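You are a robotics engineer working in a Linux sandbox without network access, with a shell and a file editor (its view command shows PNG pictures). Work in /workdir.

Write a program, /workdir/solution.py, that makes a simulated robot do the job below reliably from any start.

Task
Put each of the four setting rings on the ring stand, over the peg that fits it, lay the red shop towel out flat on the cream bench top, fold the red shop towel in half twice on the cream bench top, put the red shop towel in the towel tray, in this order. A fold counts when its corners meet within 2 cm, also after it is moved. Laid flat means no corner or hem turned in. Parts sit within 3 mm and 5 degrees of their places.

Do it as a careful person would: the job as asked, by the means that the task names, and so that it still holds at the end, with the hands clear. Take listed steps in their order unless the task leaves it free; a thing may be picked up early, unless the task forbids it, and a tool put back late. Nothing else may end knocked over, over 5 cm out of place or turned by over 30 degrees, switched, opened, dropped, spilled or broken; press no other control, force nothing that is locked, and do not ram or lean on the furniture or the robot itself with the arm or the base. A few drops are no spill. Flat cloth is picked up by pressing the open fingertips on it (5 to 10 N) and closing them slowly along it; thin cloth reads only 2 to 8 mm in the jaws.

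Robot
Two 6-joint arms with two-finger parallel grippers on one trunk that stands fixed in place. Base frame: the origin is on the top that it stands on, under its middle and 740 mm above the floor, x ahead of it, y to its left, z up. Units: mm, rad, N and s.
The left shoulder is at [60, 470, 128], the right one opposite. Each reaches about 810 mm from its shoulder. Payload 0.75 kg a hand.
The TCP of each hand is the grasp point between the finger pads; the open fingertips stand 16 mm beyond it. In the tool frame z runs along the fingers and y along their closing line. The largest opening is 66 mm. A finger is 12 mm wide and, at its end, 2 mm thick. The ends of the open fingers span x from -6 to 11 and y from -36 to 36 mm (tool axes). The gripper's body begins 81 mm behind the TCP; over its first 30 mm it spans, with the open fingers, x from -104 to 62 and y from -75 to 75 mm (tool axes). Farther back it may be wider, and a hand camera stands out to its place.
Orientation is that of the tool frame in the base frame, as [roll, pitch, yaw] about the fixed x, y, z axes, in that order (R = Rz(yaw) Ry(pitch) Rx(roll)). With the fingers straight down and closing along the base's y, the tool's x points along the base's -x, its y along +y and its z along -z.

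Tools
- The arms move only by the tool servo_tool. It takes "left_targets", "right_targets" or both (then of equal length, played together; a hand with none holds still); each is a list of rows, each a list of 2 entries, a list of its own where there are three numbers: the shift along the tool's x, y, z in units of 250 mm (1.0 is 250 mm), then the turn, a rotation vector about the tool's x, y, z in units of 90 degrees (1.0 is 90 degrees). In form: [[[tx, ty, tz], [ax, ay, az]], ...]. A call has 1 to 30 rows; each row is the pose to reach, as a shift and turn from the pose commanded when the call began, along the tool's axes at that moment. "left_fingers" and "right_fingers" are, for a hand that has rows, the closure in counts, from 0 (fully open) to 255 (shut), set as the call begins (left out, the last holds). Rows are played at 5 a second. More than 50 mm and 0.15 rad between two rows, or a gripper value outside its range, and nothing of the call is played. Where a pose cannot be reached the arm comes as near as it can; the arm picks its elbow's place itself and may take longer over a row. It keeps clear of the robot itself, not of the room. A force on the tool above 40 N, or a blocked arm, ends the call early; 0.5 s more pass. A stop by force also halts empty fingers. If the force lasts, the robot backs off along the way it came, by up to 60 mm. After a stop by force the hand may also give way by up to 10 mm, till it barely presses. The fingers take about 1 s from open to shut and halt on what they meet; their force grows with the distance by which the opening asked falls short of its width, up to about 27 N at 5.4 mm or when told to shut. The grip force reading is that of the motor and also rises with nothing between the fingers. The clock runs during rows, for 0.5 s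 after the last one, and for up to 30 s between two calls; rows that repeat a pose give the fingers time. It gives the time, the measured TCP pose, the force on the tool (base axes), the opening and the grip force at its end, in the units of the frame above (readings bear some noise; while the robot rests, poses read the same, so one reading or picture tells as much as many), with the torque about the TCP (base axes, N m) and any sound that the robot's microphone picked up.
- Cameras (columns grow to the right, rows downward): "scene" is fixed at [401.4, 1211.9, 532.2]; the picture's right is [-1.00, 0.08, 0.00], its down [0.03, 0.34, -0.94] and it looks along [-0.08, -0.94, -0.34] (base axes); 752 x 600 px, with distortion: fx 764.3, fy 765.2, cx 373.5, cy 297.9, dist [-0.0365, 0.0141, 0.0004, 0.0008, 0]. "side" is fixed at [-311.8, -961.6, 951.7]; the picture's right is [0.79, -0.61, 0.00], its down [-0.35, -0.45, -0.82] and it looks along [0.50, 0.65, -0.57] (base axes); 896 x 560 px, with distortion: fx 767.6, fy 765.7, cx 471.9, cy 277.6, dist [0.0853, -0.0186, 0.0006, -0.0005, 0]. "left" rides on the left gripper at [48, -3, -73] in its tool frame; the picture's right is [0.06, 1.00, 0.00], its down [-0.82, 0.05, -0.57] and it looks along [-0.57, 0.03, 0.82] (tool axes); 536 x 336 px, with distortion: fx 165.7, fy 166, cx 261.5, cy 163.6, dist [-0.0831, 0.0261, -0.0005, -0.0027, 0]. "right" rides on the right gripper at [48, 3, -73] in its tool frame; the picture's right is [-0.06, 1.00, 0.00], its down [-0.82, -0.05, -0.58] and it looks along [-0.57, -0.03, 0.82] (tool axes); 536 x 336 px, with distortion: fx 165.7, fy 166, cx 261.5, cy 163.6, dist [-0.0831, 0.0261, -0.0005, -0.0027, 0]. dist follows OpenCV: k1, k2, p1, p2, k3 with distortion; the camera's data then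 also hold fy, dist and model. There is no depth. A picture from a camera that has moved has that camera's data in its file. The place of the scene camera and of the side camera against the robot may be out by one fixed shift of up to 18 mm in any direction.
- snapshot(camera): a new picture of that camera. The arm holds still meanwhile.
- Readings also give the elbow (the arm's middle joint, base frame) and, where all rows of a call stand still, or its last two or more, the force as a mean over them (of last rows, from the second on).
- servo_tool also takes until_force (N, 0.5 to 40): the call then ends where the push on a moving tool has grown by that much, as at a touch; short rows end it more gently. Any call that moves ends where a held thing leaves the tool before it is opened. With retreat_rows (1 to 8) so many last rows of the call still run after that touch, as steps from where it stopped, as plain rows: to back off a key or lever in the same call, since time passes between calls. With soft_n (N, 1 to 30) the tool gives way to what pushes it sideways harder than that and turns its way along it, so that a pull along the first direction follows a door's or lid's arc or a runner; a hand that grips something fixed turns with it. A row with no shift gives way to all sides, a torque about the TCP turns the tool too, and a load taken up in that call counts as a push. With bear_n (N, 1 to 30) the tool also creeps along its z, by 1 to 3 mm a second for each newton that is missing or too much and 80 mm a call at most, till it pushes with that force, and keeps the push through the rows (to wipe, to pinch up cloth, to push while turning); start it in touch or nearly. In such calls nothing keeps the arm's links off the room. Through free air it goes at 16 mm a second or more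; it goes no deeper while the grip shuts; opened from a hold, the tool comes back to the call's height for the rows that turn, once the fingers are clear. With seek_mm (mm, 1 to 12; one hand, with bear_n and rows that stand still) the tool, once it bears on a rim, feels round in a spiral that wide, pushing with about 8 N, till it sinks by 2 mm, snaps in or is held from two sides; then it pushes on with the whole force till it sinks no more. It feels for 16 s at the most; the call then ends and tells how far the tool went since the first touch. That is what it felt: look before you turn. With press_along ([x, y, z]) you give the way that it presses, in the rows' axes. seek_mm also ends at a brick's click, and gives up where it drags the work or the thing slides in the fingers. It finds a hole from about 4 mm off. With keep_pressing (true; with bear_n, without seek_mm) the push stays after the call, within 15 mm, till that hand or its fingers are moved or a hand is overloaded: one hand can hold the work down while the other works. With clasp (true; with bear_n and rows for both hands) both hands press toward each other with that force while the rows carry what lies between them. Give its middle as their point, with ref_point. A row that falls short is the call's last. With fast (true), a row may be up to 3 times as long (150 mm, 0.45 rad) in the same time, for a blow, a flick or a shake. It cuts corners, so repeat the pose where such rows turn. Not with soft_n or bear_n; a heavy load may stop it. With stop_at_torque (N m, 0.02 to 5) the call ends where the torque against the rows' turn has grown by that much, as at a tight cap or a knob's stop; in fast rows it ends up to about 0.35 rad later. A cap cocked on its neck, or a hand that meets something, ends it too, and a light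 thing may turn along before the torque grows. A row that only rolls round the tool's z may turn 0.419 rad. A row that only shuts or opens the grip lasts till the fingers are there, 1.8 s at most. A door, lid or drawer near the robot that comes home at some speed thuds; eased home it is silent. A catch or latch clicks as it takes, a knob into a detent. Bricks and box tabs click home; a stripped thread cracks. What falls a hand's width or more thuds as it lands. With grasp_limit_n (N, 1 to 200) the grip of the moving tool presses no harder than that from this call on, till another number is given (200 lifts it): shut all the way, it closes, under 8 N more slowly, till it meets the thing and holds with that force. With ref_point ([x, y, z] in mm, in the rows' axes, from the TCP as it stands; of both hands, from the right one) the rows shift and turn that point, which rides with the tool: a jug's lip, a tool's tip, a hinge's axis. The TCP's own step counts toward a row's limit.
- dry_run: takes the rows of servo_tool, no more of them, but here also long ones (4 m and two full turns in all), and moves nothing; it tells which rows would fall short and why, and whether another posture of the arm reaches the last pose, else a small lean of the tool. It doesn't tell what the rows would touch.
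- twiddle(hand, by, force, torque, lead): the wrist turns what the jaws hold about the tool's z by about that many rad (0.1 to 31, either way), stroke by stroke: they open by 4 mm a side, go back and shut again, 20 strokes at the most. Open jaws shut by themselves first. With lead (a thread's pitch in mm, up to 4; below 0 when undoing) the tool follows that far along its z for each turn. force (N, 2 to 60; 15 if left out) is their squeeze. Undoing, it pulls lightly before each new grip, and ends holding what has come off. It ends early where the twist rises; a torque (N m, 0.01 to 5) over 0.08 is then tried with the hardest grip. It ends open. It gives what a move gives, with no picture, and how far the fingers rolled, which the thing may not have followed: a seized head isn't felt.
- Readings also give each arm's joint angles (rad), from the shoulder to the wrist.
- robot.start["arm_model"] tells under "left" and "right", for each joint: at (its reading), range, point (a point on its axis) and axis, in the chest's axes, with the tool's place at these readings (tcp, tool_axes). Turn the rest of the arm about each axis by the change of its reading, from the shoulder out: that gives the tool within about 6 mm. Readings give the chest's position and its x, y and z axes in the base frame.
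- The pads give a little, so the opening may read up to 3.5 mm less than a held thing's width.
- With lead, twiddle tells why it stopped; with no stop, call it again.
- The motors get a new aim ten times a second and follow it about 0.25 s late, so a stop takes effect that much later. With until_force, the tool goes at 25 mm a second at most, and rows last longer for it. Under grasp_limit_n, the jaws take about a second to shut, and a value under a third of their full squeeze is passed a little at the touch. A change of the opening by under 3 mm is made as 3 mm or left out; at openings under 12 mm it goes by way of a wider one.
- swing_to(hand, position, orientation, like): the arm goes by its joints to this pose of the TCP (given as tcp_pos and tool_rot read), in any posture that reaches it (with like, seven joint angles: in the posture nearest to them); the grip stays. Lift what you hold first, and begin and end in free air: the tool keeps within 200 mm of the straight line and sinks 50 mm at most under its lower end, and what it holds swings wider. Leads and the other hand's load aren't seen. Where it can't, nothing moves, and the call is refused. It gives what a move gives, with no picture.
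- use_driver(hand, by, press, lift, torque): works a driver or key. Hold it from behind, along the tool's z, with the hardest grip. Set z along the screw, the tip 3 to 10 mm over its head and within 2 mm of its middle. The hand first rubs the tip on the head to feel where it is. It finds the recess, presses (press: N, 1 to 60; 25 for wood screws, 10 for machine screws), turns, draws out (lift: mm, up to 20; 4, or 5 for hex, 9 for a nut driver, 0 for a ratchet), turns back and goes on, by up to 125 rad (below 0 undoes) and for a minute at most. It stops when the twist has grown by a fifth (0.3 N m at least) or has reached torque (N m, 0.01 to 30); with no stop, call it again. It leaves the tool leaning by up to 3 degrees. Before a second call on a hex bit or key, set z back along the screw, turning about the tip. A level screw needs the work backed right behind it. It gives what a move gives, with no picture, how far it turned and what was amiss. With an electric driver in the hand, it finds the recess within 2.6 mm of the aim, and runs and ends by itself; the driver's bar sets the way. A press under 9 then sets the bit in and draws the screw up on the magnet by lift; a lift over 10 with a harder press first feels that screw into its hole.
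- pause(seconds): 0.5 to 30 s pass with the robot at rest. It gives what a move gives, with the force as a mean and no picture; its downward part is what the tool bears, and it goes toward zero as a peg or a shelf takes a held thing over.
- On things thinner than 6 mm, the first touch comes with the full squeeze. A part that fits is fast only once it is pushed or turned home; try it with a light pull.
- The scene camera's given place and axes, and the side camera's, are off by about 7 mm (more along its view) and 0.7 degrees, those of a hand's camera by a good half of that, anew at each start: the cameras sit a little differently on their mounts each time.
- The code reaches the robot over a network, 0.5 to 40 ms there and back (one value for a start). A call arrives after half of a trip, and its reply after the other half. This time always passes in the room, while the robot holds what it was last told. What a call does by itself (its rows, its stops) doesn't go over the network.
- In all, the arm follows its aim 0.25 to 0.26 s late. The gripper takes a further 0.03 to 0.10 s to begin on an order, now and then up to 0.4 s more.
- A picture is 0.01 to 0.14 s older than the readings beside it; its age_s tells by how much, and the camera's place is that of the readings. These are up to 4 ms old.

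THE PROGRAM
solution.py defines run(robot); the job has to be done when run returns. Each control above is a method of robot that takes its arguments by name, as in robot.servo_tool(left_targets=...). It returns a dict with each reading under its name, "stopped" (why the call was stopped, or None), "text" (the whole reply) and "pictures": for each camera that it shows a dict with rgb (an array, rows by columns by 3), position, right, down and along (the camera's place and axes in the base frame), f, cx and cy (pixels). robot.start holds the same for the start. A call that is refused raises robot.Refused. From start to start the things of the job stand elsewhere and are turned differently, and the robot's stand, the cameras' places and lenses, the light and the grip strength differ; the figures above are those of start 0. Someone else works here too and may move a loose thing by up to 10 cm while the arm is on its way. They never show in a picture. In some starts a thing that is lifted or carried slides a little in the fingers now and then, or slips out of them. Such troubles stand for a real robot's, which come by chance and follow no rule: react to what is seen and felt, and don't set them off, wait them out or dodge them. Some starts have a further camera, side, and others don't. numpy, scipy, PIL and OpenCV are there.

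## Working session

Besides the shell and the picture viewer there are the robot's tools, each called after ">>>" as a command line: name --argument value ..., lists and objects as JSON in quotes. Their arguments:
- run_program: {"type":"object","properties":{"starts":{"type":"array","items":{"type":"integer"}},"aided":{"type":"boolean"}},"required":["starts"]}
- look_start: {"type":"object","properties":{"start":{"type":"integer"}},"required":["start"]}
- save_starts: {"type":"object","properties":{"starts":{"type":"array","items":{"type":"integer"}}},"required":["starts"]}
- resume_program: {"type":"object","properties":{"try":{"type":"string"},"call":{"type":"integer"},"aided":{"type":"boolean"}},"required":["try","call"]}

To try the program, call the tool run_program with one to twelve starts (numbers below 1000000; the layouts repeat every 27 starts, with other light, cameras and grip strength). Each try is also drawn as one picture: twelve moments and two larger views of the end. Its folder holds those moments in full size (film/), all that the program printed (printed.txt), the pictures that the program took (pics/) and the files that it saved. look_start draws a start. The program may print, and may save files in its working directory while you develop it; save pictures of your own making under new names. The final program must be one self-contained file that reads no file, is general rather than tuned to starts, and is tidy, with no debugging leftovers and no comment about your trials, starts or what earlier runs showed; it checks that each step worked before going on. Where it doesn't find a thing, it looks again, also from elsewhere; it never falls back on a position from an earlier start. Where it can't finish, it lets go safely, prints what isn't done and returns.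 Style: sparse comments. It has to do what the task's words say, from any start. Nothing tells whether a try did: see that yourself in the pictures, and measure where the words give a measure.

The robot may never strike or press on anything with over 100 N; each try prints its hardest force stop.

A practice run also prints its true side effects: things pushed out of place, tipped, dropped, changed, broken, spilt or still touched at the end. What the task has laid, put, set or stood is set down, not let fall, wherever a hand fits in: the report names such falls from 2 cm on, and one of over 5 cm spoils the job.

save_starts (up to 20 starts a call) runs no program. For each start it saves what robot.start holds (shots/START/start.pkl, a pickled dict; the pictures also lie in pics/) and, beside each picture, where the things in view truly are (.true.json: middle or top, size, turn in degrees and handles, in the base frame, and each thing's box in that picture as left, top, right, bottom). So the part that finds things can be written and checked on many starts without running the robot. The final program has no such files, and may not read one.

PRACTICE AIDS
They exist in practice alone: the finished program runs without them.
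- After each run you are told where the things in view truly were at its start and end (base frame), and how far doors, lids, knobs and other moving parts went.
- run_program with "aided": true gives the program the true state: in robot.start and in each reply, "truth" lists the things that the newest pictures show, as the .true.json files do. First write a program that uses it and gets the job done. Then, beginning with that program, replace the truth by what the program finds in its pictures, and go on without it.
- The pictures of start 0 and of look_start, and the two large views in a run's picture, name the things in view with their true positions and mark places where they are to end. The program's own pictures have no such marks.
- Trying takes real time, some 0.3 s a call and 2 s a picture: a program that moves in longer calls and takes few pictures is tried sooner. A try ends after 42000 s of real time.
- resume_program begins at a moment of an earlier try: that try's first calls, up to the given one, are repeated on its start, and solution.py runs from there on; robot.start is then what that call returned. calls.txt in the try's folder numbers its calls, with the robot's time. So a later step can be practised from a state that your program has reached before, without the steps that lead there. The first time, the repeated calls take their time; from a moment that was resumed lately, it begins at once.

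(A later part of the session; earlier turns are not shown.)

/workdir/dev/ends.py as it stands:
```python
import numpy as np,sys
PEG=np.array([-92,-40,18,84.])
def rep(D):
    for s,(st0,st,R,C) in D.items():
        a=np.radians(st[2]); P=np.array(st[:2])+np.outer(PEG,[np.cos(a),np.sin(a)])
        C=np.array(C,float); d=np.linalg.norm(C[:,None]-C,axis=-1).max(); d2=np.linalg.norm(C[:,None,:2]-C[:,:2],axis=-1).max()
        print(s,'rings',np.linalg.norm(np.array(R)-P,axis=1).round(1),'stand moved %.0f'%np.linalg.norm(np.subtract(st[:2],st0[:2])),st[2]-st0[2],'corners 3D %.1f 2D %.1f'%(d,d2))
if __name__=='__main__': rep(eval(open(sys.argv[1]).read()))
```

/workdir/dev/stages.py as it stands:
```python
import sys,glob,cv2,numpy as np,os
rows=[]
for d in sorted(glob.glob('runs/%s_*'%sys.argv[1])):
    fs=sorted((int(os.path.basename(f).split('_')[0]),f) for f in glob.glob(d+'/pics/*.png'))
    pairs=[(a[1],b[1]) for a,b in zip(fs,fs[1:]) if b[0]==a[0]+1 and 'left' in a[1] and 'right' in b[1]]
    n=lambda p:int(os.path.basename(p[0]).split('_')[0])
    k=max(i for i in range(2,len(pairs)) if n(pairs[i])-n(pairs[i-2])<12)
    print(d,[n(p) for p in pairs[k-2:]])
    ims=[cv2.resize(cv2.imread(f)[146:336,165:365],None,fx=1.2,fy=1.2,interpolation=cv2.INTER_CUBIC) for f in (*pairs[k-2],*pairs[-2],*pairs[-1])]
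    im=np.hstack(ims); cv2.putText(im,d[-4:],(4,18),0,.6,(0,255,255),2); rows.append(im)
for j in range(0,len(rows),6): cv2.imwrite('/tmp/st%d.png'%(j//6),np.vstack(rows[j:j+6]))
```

>>> run_program --starts '[1024,1025,1026,3700,28001,55002,82003,271004,541005,109013,406014,811015]'

```text
start 1024: the program ran to its end; ended at 1218 s after 738 calls; force stops 0; side effects: none; picture: runs/170_start1024/film.png
truly, at the start (base frame, mm): ring stand middle [499.0, 320.0, 21.0], turned -83.0 degrees; tiny setting ring middle [320.0, -76.0, 8.0], turned -144.0 degrees; small setting ring middle [502.0, -263.0, 8.0], turned -61.0 degrees; middle setting ring middle [491.0, -403.0, 8.0], turned -86.0 degrees; large setting ring middle [380.0, 221.0, 8.0], turned 42.0 degrees; red shop towel middle [284.0, 367.0, 18.0], its own corners [[266.0, 340.0, 1.0], [223.0, 308.0, 18.0], [235.0, 306.0, 18.0], [332.0, 471.0, 1.0]], 24% lying open; cream bench top top [285.0, 80.0, 0.0], turned -90.0 degrees; towel tray top [270.0, -270.0, 4.0], turned -90.0 degrees; towel tray middle [270.0, -270.0, 15.0], turned -90.0 degrees
truly, at the end (base frame, mm): ring stand middle [502.0, 320.0, 21.0], turned -78.0 degrees; tiny setting ring middle [482.0, 410.0, 28.0], turned -98.0 degrees; small setting ring middle [493.0, 359.0, 28.0], turned -32.0 degrees; middle setting ring middle [505.0, 302.0, 28.0], turned -72.0 degrees; large setting ring middle [519.0, 238.0, 28.0], turned 17.0 degrees; red shop towel middle [270.0, -274.0, 8.0], its own corners [[202.0, -197.0, 12.0], [201.0, -191.0, 7.0], [201.0, -191.0, 5.0], [196.0, -205.0, 5.0]], 27% lying open; cream bench top top [285.0, 80.0, 0.0], turned -90.0 degrees; towel tray top [270.0, -270.0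, 4.0], turned -90.0 degrees; towel tray middle [270.0, -270.0, 15.0], turned -90.0 degrees
Done.

start 1025: the program ran to its end; ended at 655 s after 418 calls; force stops 0; side effects: none; picture: runs/170_start1025/film.png
truly, at the start (base frame, mm): ring stand middle [570.0, 399.0, 21.0], turned 36.0 degrees; tiny setting ring middle [561.0, 61.0, 8.0], turned 20.0 degrees; small setting ring middle [404.0, -104.0, 8.0], turned 64.0 degrees; middle setting ring middle [464.0, -535.0, 8.0], turned 133.0 degrees; large setting ring middle [556.0, -377.0, 8.0], turned 90.0 degrees; red shop towel middle [319.0, 295.0, 18.0], its own corners [[296.0, 288.0, 1.0], [254.0, 257.0, 22.0], [269.0, 220.0, 15.0], [400.0, 409.0, 1.0]], 27% lying open; cream bench top top [335.0, 30.0, 0.0], turned -90.0 degrees; towel tray top [320.0, -320.0, 4.0], turned -90.0 degrees; towel tray middle [320.0, -320.0, 15.0], turned -90.0 degrees
truly, at the end (base frame, mm): ring stand middle [571.0, 398.0, 21.0], turned 36.0 degrees; tiny setting ring middle [497.0, 344.0, 28.0], turned 34.0 degrees; small setting ring middle [538.0, 375.0, 28.0], turned 165.0 degrees; middle setting ring middle [586.0, 409.0, 28.0], turned -78.0 degrees; large setting ring middle [639.0, 447.0, 28.0], turned 74.0 degrees; red shop towel middle [321.0, -319.0, 8.0], its own corners [[246.0, -245.0, 5.0], [252.0, -240.0, 6.0], [245.0, -241.0, 8.0], [249.0, -240.0, 10.0]], 27% lying open; cream bench top top [335.0, 30.0, 0.0], turned -90.0 degrees; towel tray top [320.0, -320.0, 4.0], turned -90.0 degrees; towel tray middle [320.0, -320.0, 15.0], turned -90.0 degrees
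Done.

start 1026: the program ran to its end; ended at 1381 s after 816 calls; force stops 0; side effects: none; picture: runs/170_start1026/film.png
truly, at the start (base frame, mm): ring stand middle [487.0, 239.0, 21.0], turned 158.0 degrees; tiny setting ring middle [488.0, 97.0, 8.0], turned 14.0 degrees; small setting ring middle [294.0, -151.0, 8.0], turned 102.0 degrees; middle setting ring middle [648.0, -409.0, 8.0], turned -145.0 degrees; large setting ring middle [569.0, -43.0, 8.0], turned 83.0 degrees; red shop towel middle [337.0, 360.0, 19.0], its own corners [[314.0, 357.0, 1.0], [277.0, 303.0, 15.0], [287.0, 283.0, 11.0], [408.0, 411.0, 1.0]], 25% lying open; cream bench top top [335.0, 30.0, 0.0], turned -90.0 degrees; towel tray top [320.0, -320.0, 4.0], turned -90.0 degrees; towel tray middle [320.0, -320.0, 15.0], turned -90.0 degrees
truly, at the end (base frame, mm): ring stand middle [494.0, 242.0, 21.0], turned 161.0 degrees; tiny setting ring middle [581.0, 212.0, 28.0], turned 22.0 degrees; small setting ring middle [532.0, 229.0, 28.0], turned 108.0 degrees; middle setting ring middle [476.0, 248.0, 28.0], turned -102.0 degrees; large setting ring middle [414.0, 269.0, 28.0], turned -85.0 degrees; red shop towel middle [317.0, -317.0, 8.0], its own corners [[241.0, -242.0, 8.0], [242.0, -249.0, 5.0], [242.0, -246.0, 13.0], [248.0, -239.0, 8.0]], 26% lying open; cream bench top top [335.0, 30.0, 0.0], turned -90.0 degrees; towel tray top [320.0, -320.0, 4.0], turned -90.0 degrees; towel tray middle [320.0, -320.0, 15.0], turned -90.0 degrees
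Done.

start 3700: the program ran to its end; ended at 4665 s after 2487 calls; force stops 0; side effects: none; picture: runs/170_start3700/film.png
truly, at the start (base frame, mm): ring stand middle [521.0, 296.0, 21.0], turned 118.0 degrees; tiny setting ring middle [547.0, -1.0, 8.0], turned -171.0 degrees; small setting ring middle [665.0, -152.0, 8.0], turned 128.0 degrees; middle setting ring middle [455.0, -120.0, 8.0], turned 163.0 degrees; large setting ring middle [490.0, 89.0, 8.0], turned -61.0 degrees; red shop towel middle [338.0, 379.0, 18.0], its own corners [[318.0, 374.0, 1.0], [287.0, 315.0, 20.0], [287.0, 292.0, 12.0], [400.0, 445.0, 1.0]], 24% lying open; cream bench top top [335.0, 30.0, 0.0], turned -90.0 degrees; towel tray top [320.0, -320.0, 4.0], turned -90.0 degrees; towel tray middle [320.0, -320.0, 15.0], turned -90.0 degrees
truly, at the end (base frame, mm): ring stand middle [529.0, 295.0, 21.0], turned 118.0 degrees; tiny setting ring middle [571.0, 213.0, 28.0], turned 171.0 degrees; small setting ring middle [547.0, 260.0, 28.0], turned -176.0 degrees; middle setting ring middle [520.0, 311.0, 28.0], turned -154.0 degrees; large setting ring middle [490.0, 369.0, 28.0], turned -57.0 degrees; red shop towel middle [318.0, -327.0, 8.0], its own corners [[245.0, -250.0, 9.0], [246.0, -251.0, 7.0], [239.0, -261.0, 5.0], [251.0, -256.0, 18.0]], 26% lying open; cream bench top top [335.0, 30.0, 0.0], turned -90.0 degrees; towel tray top [320.0, -320.0, 4.0], turned -90.0 degrees; towel tray middle [320.0, -320.0, 15.0], turned -90.0 degrees
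Done.

start 28001: the program ran to its end; ended at 862 s after 536 calls; force stops 0; side effects: none; picture: runs/170_start28001/film.png
truly, at the start (base frame, mm): ring stand middle [343.0, 215.0, 21.0], turned 80.0 degrees; tiny setting ring middle [316.0, -70.0, 8.0], turned 58.0 degrees; small setting ring middle [495.0, -452.0, 8.0], turned 78.0 degrees; middle setting ring middle [520.0, -140.0, 8.0], turned 68.0 degrees; large setting ring middle [466.0, 15.0, 8.0], turned 126.0 degrees; red shop towel middle [325.0, 430.0, 17.0], its own corners [[296.0, 432.0, 1.0], [257.0, 374.0, 25.0], [294.0, 389.0, 15.0], [389.0, 520.0, 1.0]], 29% lying open; cream bench top top [285.0, 80.0, 0.0], turned -90.0 degrees; towel tray top [270.0, -270.0, 4.0], turned -90.0 degrees; towel tray middle [270.0, -270.0, 15.0], turned -90.0 degrees
truly, at the end (base frame, mm): ring stand middle [343.0, 214.0, 21.0], turned 90.0 degrees; tiny setting ring middle [343.0, 123.0, 28.0], turned 78.0 degrees; small setting ring middle [343.0, 175.0, 28.0], turned 109.0 degrees; middle setting ring middle [344.0, 232.0, 28.0], turned 99.0 degrees; large setting ring middle [343.0, 298.0, 28.0], turned 122.0 degrees; red shop towel middle [268.0, -275.0, 8.0], its own corners [[195.0, -199.0, 13.0], [195.0, -200.0, 11.0], [196.0, -199.0, 9.0], [197.0, -202.0, 5.0]], 26% lying open; cream bench top top [285.0, 80.0, 0.0], turned -90.0 degrees; towel tray top [270.0, -270.0, 4.0], turned -90.0 degrees; towel tray middle [270.0, -270.0, 15.0], turned -90.0 degrees
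Done.

start 55002: the program ran to its end; ended at 788 s after 479 calls; force stops 0; side effects: none; picture: runs/170_start55002/film.png
truly, at the start (base frame, mm): ring stand middle [570.0, 260.0, 21.0], turned 19.0 degrees; tiny setting ring middle [351.0, 41.0, 8.0], turned 5.0 degrees; small setting ring middle [543.0, -434.0, 8.0], turned 14.0 degrees; middle setting ring middle [579.0, -7.0, 8.0], turned 16.0 degrees; large setting ring middle [450.0, 118.0, 8.0], turned -154.0 degrees; red shop towel middle [306.0, 360.0, 16.0], its own corners [[279.0, 352.0, 1.0], [254.0, 291.0, 19.0], [257.0, 308.0, 21.0], [370.0, 458.0, 1.0]], 26% lying open; cream bench top top [335.0, 30.0, 0.0], turned -90.0 degrees; towel tray top [320.0, -320.0, 4.0], turned -90.0 degrees; towel tray middle [320.0, -320.0, 15.0], turned -90.0 degrees
truly, at the end (base frame, mm): ring stand middle [575.0, 269.0, 21.0], turned 17.0 degrees; tiny setting ring middle [487.0, 242.0, 28.0], turned 45.0 degrees; small setting ring middle [537.0, 257.0, 28.0], turned 142.0 degrees; middle setting ring middle [592.0, 274.0, 28.0], turned 81.0 degrees; large setting ring middle [656.0, 294.0, 28.0], turned -110.0 degrees; red shop towel middle [321.0, -329.0, 9.0], its own corners [[244.0, -255.0, 6.0], [247.0, -258.0, 5.0], [251.0, -252.0, 11.0], [255.0, -248.0, 11.0]], 27% lying open; cream bench top top [335.0, 30.0, 0.0], turned -90.0 degrees; towel tray top [320.0, -320.0, 4.0], turned -90.0 degrees; towel tray middle [320.0, -320.0, 15.0], turned -90.0 degrees
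Done.

start 82003: the program ran to its end; ended at 1165 s after 741 calls; force stops 0; side effects: none; picture: runs/170_start82003/film.png
truly, at the start (base frame, mm): ring stand middle [560.0, 264.0, 21.0], turned -152.0 degrees; tiny setting ring middle [477.0, -7.0, 8.0], turned 144.0 degrees; small setting ring middle [543.0, -361.0, 8.0], turned -165.0 degrees; middle setting ring middle [651.0, -282.0, 8.0], turned 96.0 degrees; large setting ring middle [498.0, -98.0, 8.0], turned 33.0 degrees; red shop towel middle [349.0, 376.0, 18.0], its own corners [[330.0, 380.0, 1.0], [271.0, 357.0, 18.0], [290.0, 329.0, 11.0], [439.0, 419.0, 1.0]], 27% lying open; cream bench top top [335.0, 30.0, 0.0], turned -90.0 degrees; towel tray top [320.0, -320.0, 4.0], turned -90.0 degrees; towel tray middle [320.0, -320.0, 15.0], turned -90.0 degrees
truly, at the end (base frame, mm): ring stand middle [563.0, 272.0, 21.0], turned -152.0 degrees; tiny setting ring middle [644.0, 315.0, 28.0], turned -163.0 degrees; small setting ring middle [598.0, 291.0, 28.0], turned 175.0 degrees; middle setting ring middle [547.0, 263.0, 28.0], turned 156.0 degrees; large setting ring middle [488.0, 233.0, 28.0], turned 105.0 degrees; red shop towel middle [319.0, -326.0, 8.0], its own corners [[245.0, -251.0, 8.0], [247.0, -248.0, 9.0], [249.0, -248.0, 19.0], [247.0, -255.0, 6.0]], 26% lying open; cream bench top top [335.0, 30.0, 0.0], turned -90.0 degrees; towel tray top [320.0, -320.0, 4.0], turned -90.0 degrees; towel tray middle [320.0, -320.0, 15.0], turned -90.0 degrees
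Done.

start 271004: the program ran to its end; ended at 721 s after 451 calls; force stops 0; side effects: none; picture: runs/170_start271004/film.png
truly, at the start (base frame, mm): ring stand middle [425.0, 207.0, 21.0], turned -159.0 degrees; tiny setting ring middle [403.0, 1.0, 8.0], turned -90.0 degrees; small setting ring middle [614.0, -466.0, 8.0], turned 121.0 degrees; middle setting ring middle [622.0, -362.0, 8.0], turned -3.0 degrees; large setting ring middle [412.0, -120.0, 8.0], turned 74.0 degrees; red shop towel middle [343.0, 358.0, 15.0], its own corners [[314.0, 357.0, 1.0], [281.0, 300.0, 24.0], [309.0, 297.0, 8.0], [411.0, 414.0, 1.0]], 30% lying open; cream bench top top [335.0, 30.0, 0.0], turned -90.0 degrees; towel tray top [320.0, -320.0, 4.0], turned -90.0 degrees; towel tray middle [320.0, -320.0, 15.0], turned -90.0 degrees
truly, at the end (base frame, mm): ring stand middle [433.0, 214.0, 21.0], turned -158.0 degrees; tiny setting ring middle [518.0, 249.0, 28.0], turned -44.0 degrees; small setting ring middle [470.0, 229.0, 28.0], turned -178.0 degrees; middle setting ring middle [416.0, 207.0, 28.0], turned 65.0 degrees; large setting ring middle [355.0, 182.0, 28.0], turned 135.0 degrees; red shop towel middle [319.0, -326.0, 8.0], its own corners [[243.0, -257.0, 5.0], [248.0, -249.0, 5.0], [243.0, -249.0, 6.0], [248.0, -252.0, 9.0]], 26% lying open; cream bench top top [335.0, 30.0, 0.0], turned -90.0 degrees; towel tray top [320.0, -320.0, 4.0], turned -90.0 degrees; towel tray middle [320.0, -320.0, 15.0], turned -90.0 degrees
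Done.

start 541005: the program ran to its end; ended at 1749 s after 1073 calls; force stops 0; side effects: none; picture: runs/170_start541005/film.png
truly, at the start (base frame, mm): ring stand middle [407.0, 264.0, 21.0], turned 170.0 degrees; tiny setting ring middle [563.0, 35.0, 8.0], turned 156.0 degrees; small setting ring middle [543.0, -308.0, 8.0], turned 19.0 degrees; middle setting ring middle [477.0, -393.0, 8.0], turned -75.0 degrees; large setting ring middle [412.0, 128.0, 8.0], turned 100.0 degrees; red shop towel middle [273.0, 484.0, 19.0], its own corners [[248.0, 470.0, 1.0], [203.0, 436.0, 18.0], [216.0, 447.0, 22.0], [316.0, 568.0, 1.0]], 25% lying open; cream bench top top [285.0, 80.0, 0.0], turned -90.0 degrees; towel tray top [270.0, -270.0, 4.0], turned -90.0 degrees; towel tray middle [270.0, -270.0, 15.0], turned -90.0 degrees
truly, at the end (base frame, mm): ring stand middle [410.0, 262.0, 21.0], turned 173.0 degrees; tiny setting ring middle [502.0, 251.0, 28.0], turned -174.0 degrees; small setting ring middle [450.0, 258.0, 28.0], turned 96.0 degrees; middle setting ring middle [392.0, 264.0, 28.0], turned 10.0 degrees; large setting ring middle [327.0, 273.0, 28.0], turned 111.0 degrees; red shop towel middle [270.0, -273.0, 8.0], its own corners [[200.0, -192.0, 16.0], [201.0, -198.0, 5.0], [200.0, -197.0, 9.0], [203.0, -193.0, 12.0]], 26% lying open; cream bench top top [285.0, 80.0, 0.0], turned -90.0 degrees; towel tray top [270.0, -270.0, 4.0], turned -90.0 degrees; towel tray middle [270.0, -270.0, 15.0], turned -90.0 degrees
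Done.

start 109013: the program ran to its end; ended at 2884 s after 1562 calls; force stops 0; side effects: none; picture: runs/170_start109013/film.png
truly, at the start (base frame, mm): ring stand middle [573.0, 317.0, 21.0], turned -172.0 degrees; tiny setting ring middle [362.0, -146.0, 8.0], turned 79.0 degrees; small setting ring middle [640.0, -104.0, 8.0], turned 159.0 degrees; middle setting ring middle [424.0, -32.0, 8.0], turned -3.0 degrees; large setting ring middle [457.0, 54.0, 8.0], turned -129.0 degrees; red shop towel middle [324.0, 411.0, 18.0], its own corners [[305.0, 405.0, 1.0], [264.0, 354.0, 17.0], [282.0, 340.0, 18.0], [361.0, 525.0, 1.0]], 25% lying open; cream bench top top [335.0, 30.0, 0.0], turned -90.0 degrees; towel tray top [320.0, -320.0, 4.0], turned -90.0 degrees; towel tray middle [320.0, -320.0, 15.0], turned -90.0 degrees
truly, at the end (base frame, mm): ring stand middle [578.0, 318.0, 21.0], turned -171.0 degrees; tiny setting ring middle [669.0, 331.0, 28.0], turned 143.0 degrees; small setting ring middle [617.0, 323.0, 28.0], turned -120.0 degrees; middle setting ring middle [560.0, 315.0, 28.0], turned 49.0 degrees; large setting ring middle [494.0, 305.0, 28.0], turned -95.0 degrees; red shop towel middle [320.0, -326.0, 8.0], its own corners [[247.0, -251.0, 16.0], [251.0, -249.0, 16.0], [244.0, -249.0, 8.0], [245.0, -257.0, 6.0]], 26% lying open; cream bench top top [335.0, 30.0, 0.0], turned -90.0 degrees; towel tray top [320.0, -320.0, 4.0], turned -90.0 degrees; towel tray middle [320.0, -320.0, 15.0], turned -90.0 degrees
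Done.

start 406014: the program ran to its end; ended at 1565 s after 874 calls; force stops 0; side effects: none; picture: runs/170_start406014/film.png
truly, at the start (base frame, mm): ring stand middle [294.0, 37.0, 21.0], turned 118.0 degrees; tiny setting ring middle [432.0, 148.0, 8.0], turned 42.0 degrees; small setting ring middle [487.0, -57.0, 8.0], turned 115.0 degrees; middle setting ring middle [557.0, -210.0, 8.0], turned -77.0 degrees; large setting ring middle [508.0, -344.0, 8.0], turned -176.0 degrees; red shop towel middle [280.0, 382.0, 17.0], its own corners [[258.0, 382.0, 1.0], [204.0, 349.0, 18.0], [221.0, 331.0, 17.0], [372.0, 470.0, 1.0]], 27% lying open; cream bench top top [335.0, 30.0, 0.0], turned -90.0 degrees; towel tray top [320.0, -320.0, 4.0], turned -90.0 degrees; towel tray middle [320.0, -320.0, 15.0], turned -90.0 degrees
truly, at the end (base frame, mm): ring stand middle [300.0, 36.0, 21.0], turned 110.0 degrees; tiny setting ring middle [331.0, -51.0, 28.0], turned 1.0 degrees; small setting ring middle [313.0, -2.0, 28.0], turned 176.0 degrees; middle setting ring middle [293.0, 52.0, 28.0], turned -137.0 degrees; large setting ring middle [271.0, 115.0, 28.0], turned -115.0 degrees; red shop towel middle [317.0, -327.0, 8.0], its own corners [[241.0, -257.0, 5.0], [242.0, -253.0, 12.0], [243.0, -249.0, 11.0], [246.0, -250.0, 9.0]], 26% lying open; cream bench top top [335.0, 30.0, 0.0], turned -90.0 degrees; towel tray top [320.0, -320.0, 4.0], turned -90.0 degrees; towel tray middle [320.0, -320.0, 15.0], turned -90.0 degrees
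Done.

start 811015: the program ran to its end; ended at 819 s after 489 calls; force stops 0; side effects: none; picture: runs/170_start811015/film.png
truly, at the start (base frame, mm): ring stand middle [538.0, 333.0, 21.0], turned 70.0 degrees; tiny setting ring middle [508.0, -317.0, 8.0], turned 37.0 degrees; small setting ring middle [585.0, -272.0, 8.0], turned 72.0 degrees; middle setting ring middle [445.0, -54.0, 8.0], turned -118.0 degrees; large setting ring middle [519.0, 147.0, 8.0], turned 161.0 degrees; red shop towel middle [343.0, 358.0, 15.0], its own corners [[314.0, 357.0, 1.0], [281.0, 300.0, 24.0], [309.0, 297.0, 8.0], [411.0, 414.0, 1.0]], 30% lying open; cream bench top top [335.0, 30.0, 0.0], turned -90.0 degrees; towel tray top [320.0, -320.0, 4.0], turned -90.0 degrees; towel tray middle [320.0, -320.0, 15.0], turned -90.0 degrees
truly, at the end (base frame, mm): ring stand middle [544.0, 339.0, 21.0], turned 69.0 degrees; tiny setting ring middle [510.0, 254.0, 28.0], turned 41.0 degrees; small setting ring middle [529.0, 302.0, 28.0], turned -155.0 degrees; middle setting ring middle [550.0, 356.0, 28.0], turned 9.0 degrees; large setting ring middle [574.0, 417.0, 28.0], turned -91.0 degrees; red shop towel middle [319.0, -324.0, 8.0], its own corners [[253.0, -244.0, 10.0], [243.0, -252.0, 5.0], [241.0, -251.0, 7.0], [252.0, -245.0, 9.0]], 26% lying open; cream bench top top [335.0, 30.0, 0.0], turned -90.0 degrees; towel tray top [320.0, -320.0, 4.0], turned -90.0 degrees; towel tray middle [320.0, -320.0, 15.0], turned -90.0 degrees
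Done.
```

```bash
cd /workdir && cat > /tmp/e170.txt <<'E'
{1024:((499,320,-83),(502,320,-78),[(482,410),(493,359),(505,302),(519,238)],[[202,-197,12],[201,-191,7],[201,-191,5],[196,-205,5]]),
1025:((570,399,36),(571,398,36),[(497,344),(538,375),(586,409),(639,447)],[[246,-245,5],[252,-240,6],[245,-241,8],[249,-240,10]]),
1026:((487,239,158),(494,242,161),[(581,212),(532,229),(476,248),(414,269)],[[241,-242,8],[242,-249,5],[242,-246,13],[248,-239,8]]),
3700:((521,296,118),(529,295,118),[(571,213),(547,260),(520,311),(490,369)],[[245,-250,9],[246,-251,7],[239,-261,5],[251,-256,18]]),
28001:((343,215,80),(343,214,90),[(343,123),(343,175),(344,232),(343,298)],[[195,-199,13],[195,-200,11],[196,-199,9],[197,-202,5]]),
55002:((570,260,19),(575,269,17),[(487,242),(537,257),(592,274),(656,294)],[[244,-255,6],[247,-258,5],[251,-252,11],[255,-248,11]]),
82003:((560,264,-152),(563,272,-152),[(644,315),(598,291),(547,263),(488,233)],[[245,-251,8],[247,-248,9],[249,-248,19],[247,-255,6]]),
271004:((425,207,-159),(433,214,-158),[(518,249),(470,229),(416,207),(355,182)],[[243,-257,5],[248,-249,5],[243,-249,6],[248,-252,9]]),
541005:((407,264,170),(410,262,173),[(502,251),(450,258),(392,264),(327,273)],[[200,-192,16],[201,-198,5],[200,-197,9],[203,-193,12]]),
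109013:((573,317,-172),(578,318,-171),[(669,331),(617,323),(560,315),(494,305)],[[247,-251,16],[251,-249,16],[244,-249,8],[245,-257,6]]),
406014:((294,37,118),(300,36,110),[(331,-51),(313,-2),(293,52),(271,115)],[[241,-257,5],[242,-253,12],[243,-249,11],[246,-250,9]]),
811015:((538,333,70),(544,339,69),[(510,254),(529,302),(550,356),(574,417)],[[253,-244,10],[243,-252,5],[241,-251,7],[252,-245,9]])}
E
python3 dev/ends.py /tmp/e170.txt; python3 dev/stages.py 170; cmp solution.py final170.py.txt && echo same; head -5 runs/170_start3700/calls.txt | cut -c1-300; grep -il "thud\|leaves the tool\|left the" runs/170_*/calls.txt; ls runs/170_start3700
```

```text
1024 rings [0.9 0.7 0.8 0.5] stand moved 3 5 corners 3D 15.0 2D 14.9
1025 rings [0.4 0.8 0.6 0.4] stand moved 1 0 corners 3D 7.9 2D 7.8
1026 rings [0.  0.2 1.  0.7] stand moved 8 3 corners 3D 12.0 2D 11.7
3700 rings [1.4 0.8 0.6 0.5] stand moved 8 0 corners 3D 18.4 2D 13.0
28001 rings [1. 1. 1. 0.] stand moved 1 10 corners 3D 8.8 2D 3.6
55002 rings [0.1 0.4 0.3 0.8] stand moved 10 -2 corners 3D 14.1 2D 13.0
82003 rings [0.3 0.4 0.6 0.9] stand moved 9 0 corners 3D 14.9 2D 7.3
271004 rings [0.6 0.1 0.4 0.5] stand moved 11 1 corners 3D 9.4 2D 9.4
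541005 rings [0.7 0.9 0.2 0.8] stand moved 4 3 corners 3D 12.6 2D 6.1
109013 rings [1.4 1.4 0.3 1. ] stand moved 5 1 corners 3D 14.1 2D 10.0
406014 rings [0.7 0.8 1.2 0.3] stand moved 6 -8 corners 3D 10.2 2D 8.6
811015 rings [1.4 0.7 0.5 0.4] stand moved 8 -1 corners 3D 14.2 2D 13.9
runs/170_start1024 [609, 612, 616, 634, 657]
runs/170_start1025 [397, 400, 403, 422, 445]
runs/170_start1026 [797, 800, 803, 821, 846]
runs/170_start109013 [1571, 1574, 1577, 1595, 1617]
runs/170_start271004 [419, 422, 425, 444, 467]
runs/170_start28001 [487, 490, 493, 512, 535]
runs/170_start3700 [2496, 2499, 2502, 2520, 2542]
runs/170_start406014 [769, 772, 775, 793, 816]
runs/170_start541005 [1036, 1039, 1042, 1060, 1074, 1097]
runs/170_start55002 [450, 453, 456, 475, 499]
runs/170_start811015 [461, 464, 467, 486, 509]
runs/170_start82003 [721, 724, 727, 745, 768]
same
1 1.0 s servo_tool
2 1.7 s swing_to
3 2.4 s swing_to
4 4.2 s servo_tool
5 4.9 s servo_tool
calls.txt
film
film.png
pics
printed.txt
solution.py
```

View /tmp/st0.png

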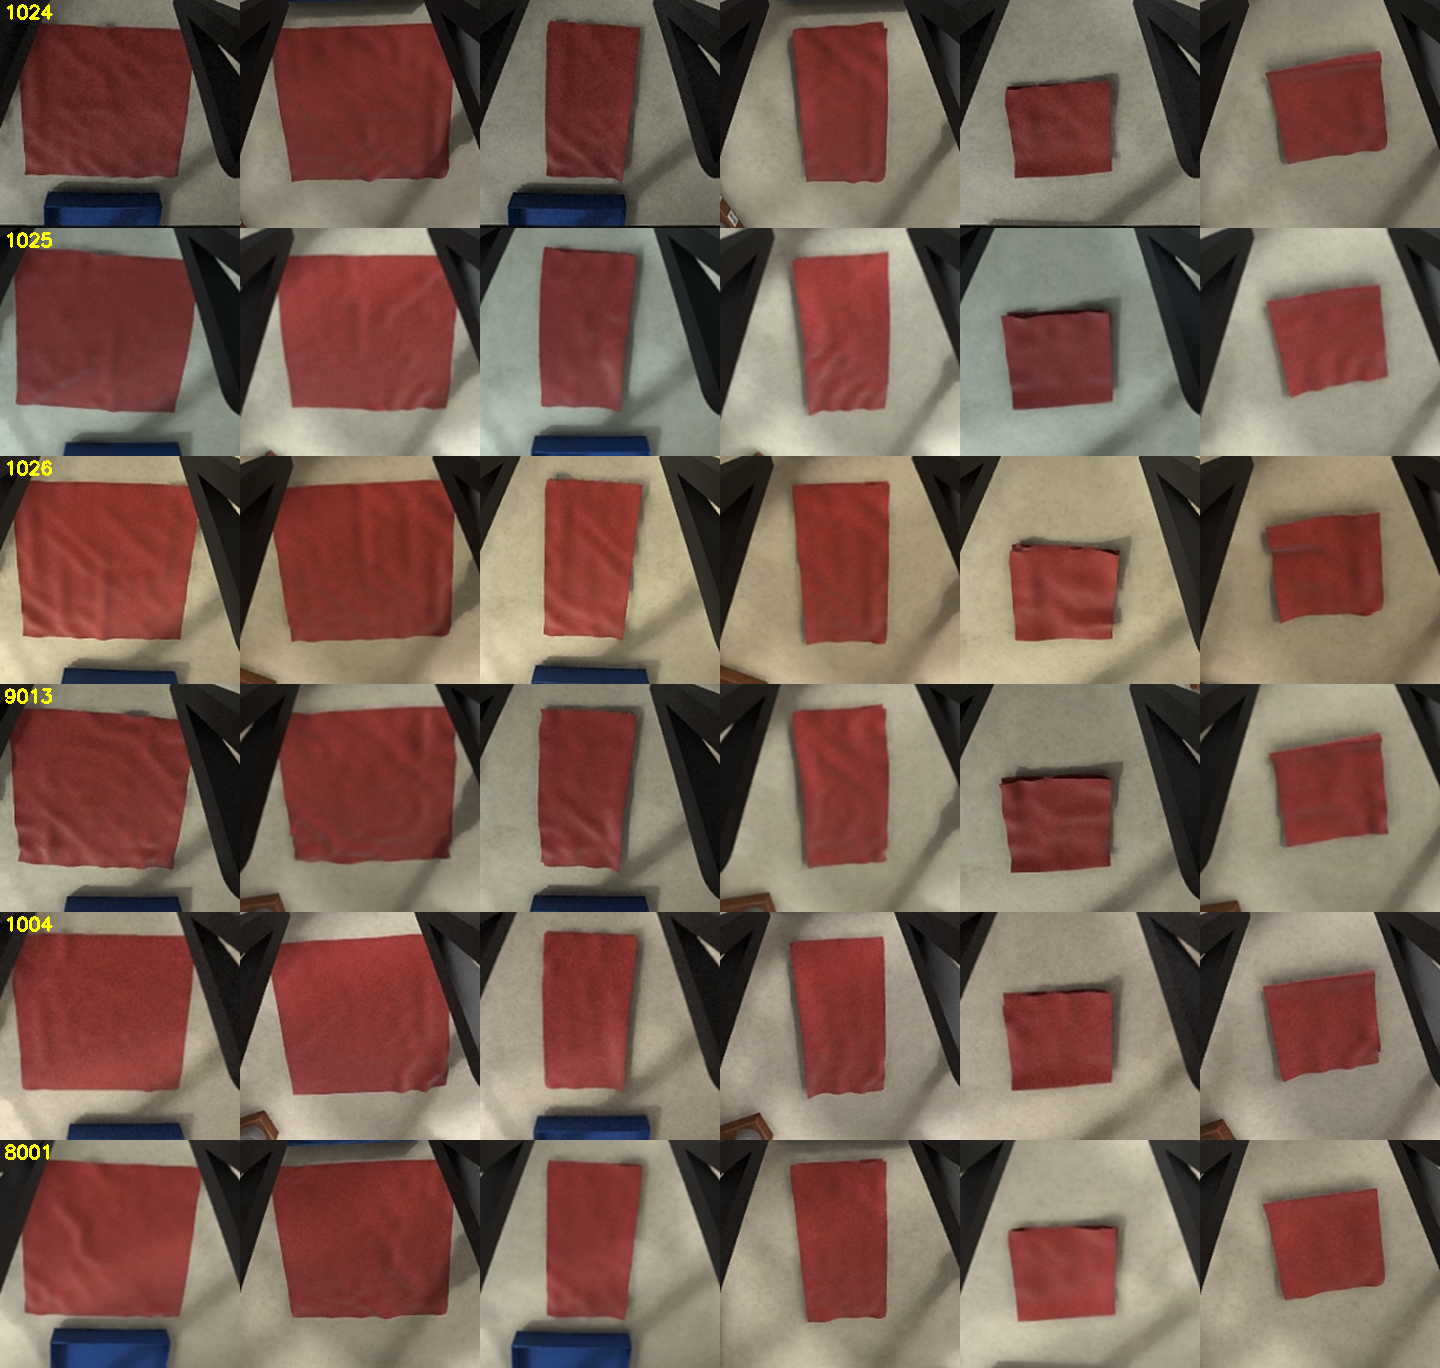

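View /tmp/st1.png

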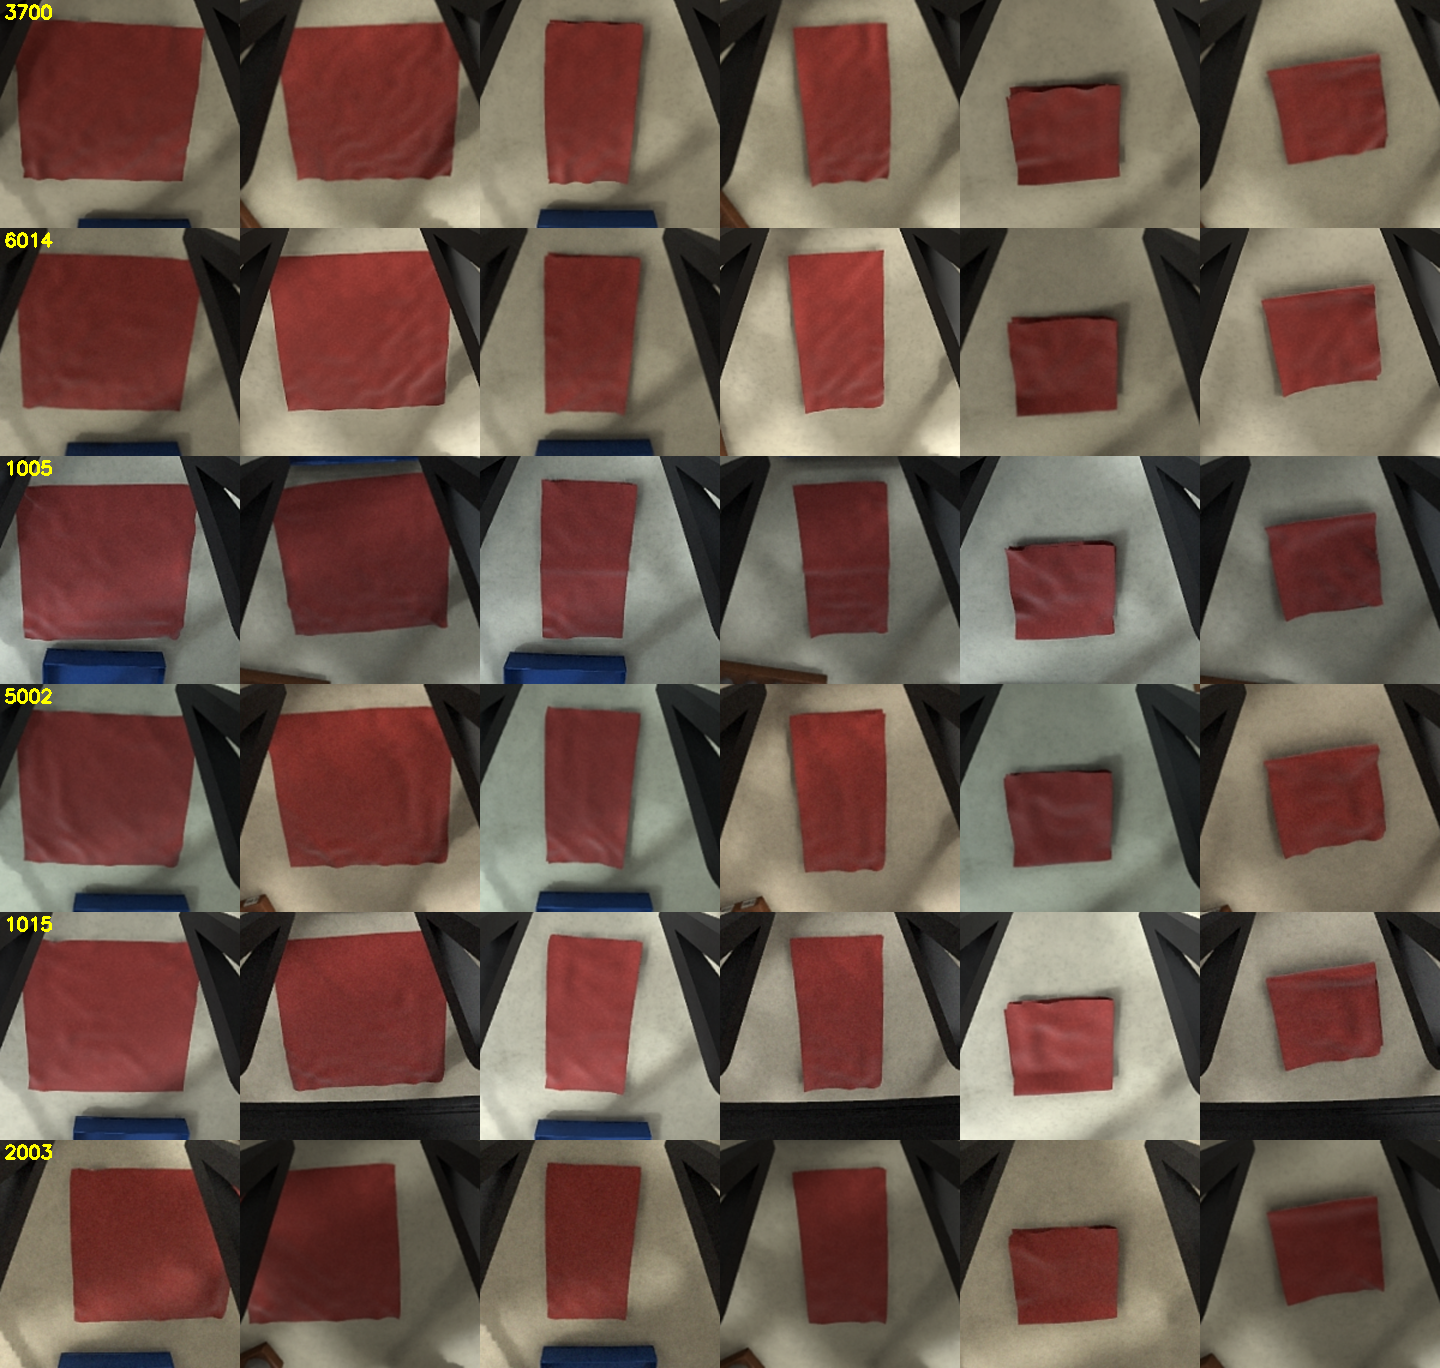

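View /workdir/runs/170_start3700/film.png

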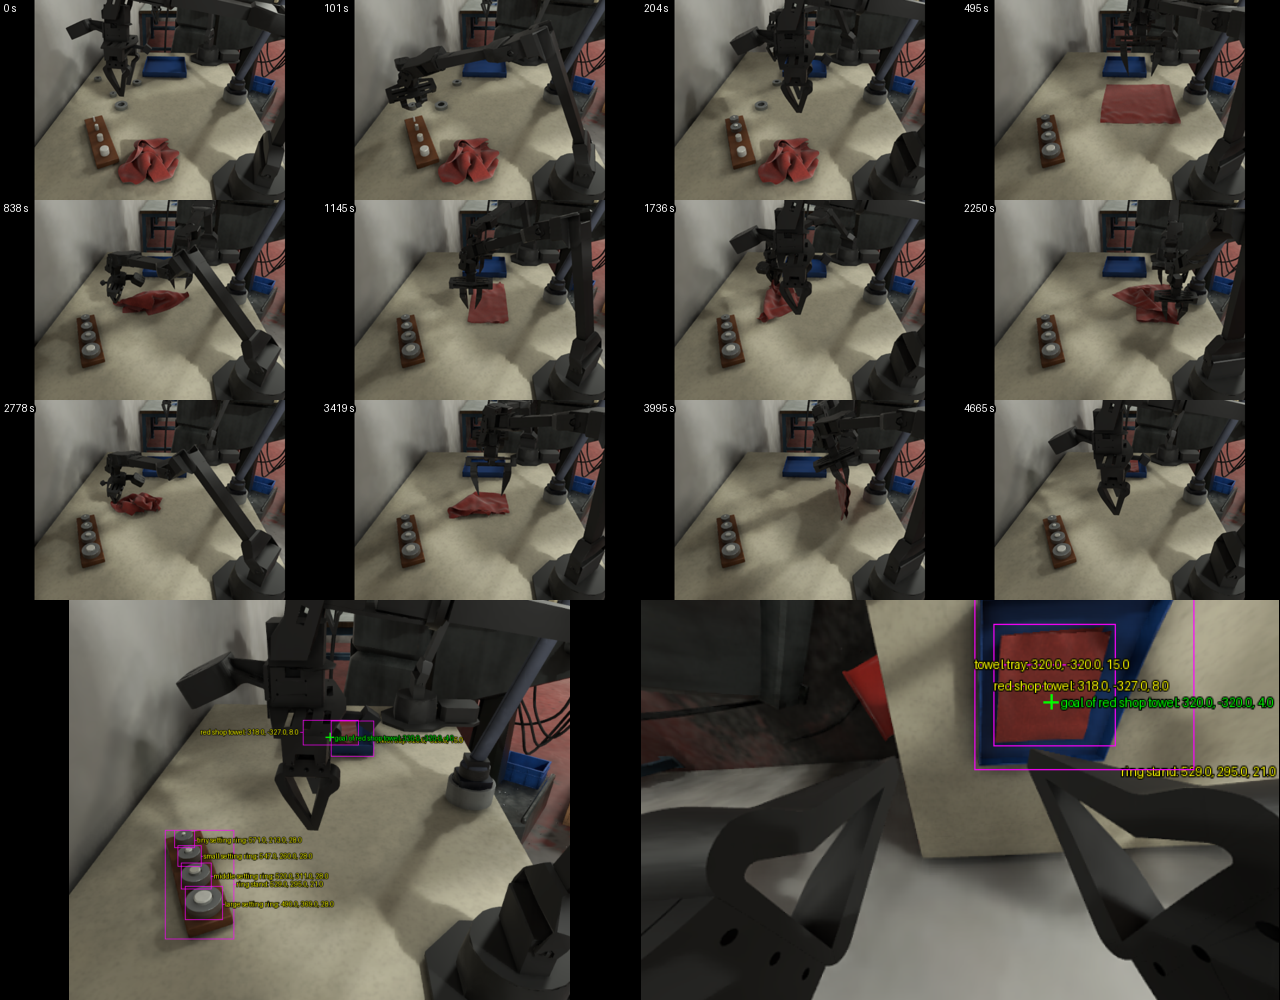

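```bash
cd /workdir && cat runs/170_*/calls.txt | cut -d' ' -f4- | sort | uniq -c | sort -rn | head; python3 - <<'E'
import glob,os,cv2,numpy as np
for name,ds in (('a',['3700']),('b',['109013','541005','406014'])):
    ims=[]
    for s in ds:
        d='runs/170_start'+s
        fs=sorted((int(os.path.basename(f).split('_')[0]),f) for f in glob.glob(d+'/pics/*.png'))
        pairs=[a for a,b in zip(fs,fs[1:]) if b[0]==a[0]+1 and 'left' in a[1] and 'right' in b[1]]
        keep=[p for i,p in enumerate(pairs) if i==0 or p[0]-pairs[i-1][0]>5]
        print(s,len(keep))
        for n,f in keep:
            im=cv2.resize(cv2.imread(f)[126:336,145:385],(128,112),interpolation=cv2.INTER_AREA); cv2.putText(im,'%s:%d'%(s[-4:],n),(2,10),0,.35,(0,255,255),1); ims.append(im)
        while len(ims)%12: ims.append(np.zeros_like(ims[0]))
    cv2.imwrite('/tmp/q%s.png'%name,np.vstack([np.hstack(ims[i:i+12]) for i in range(0,len(ims),12)]))
E
```

```text
   7003 servo_tool
   2055 snapshot
    817 swing_to
    789 pause
3700 93
109013 55
541005 35
406014 21
```

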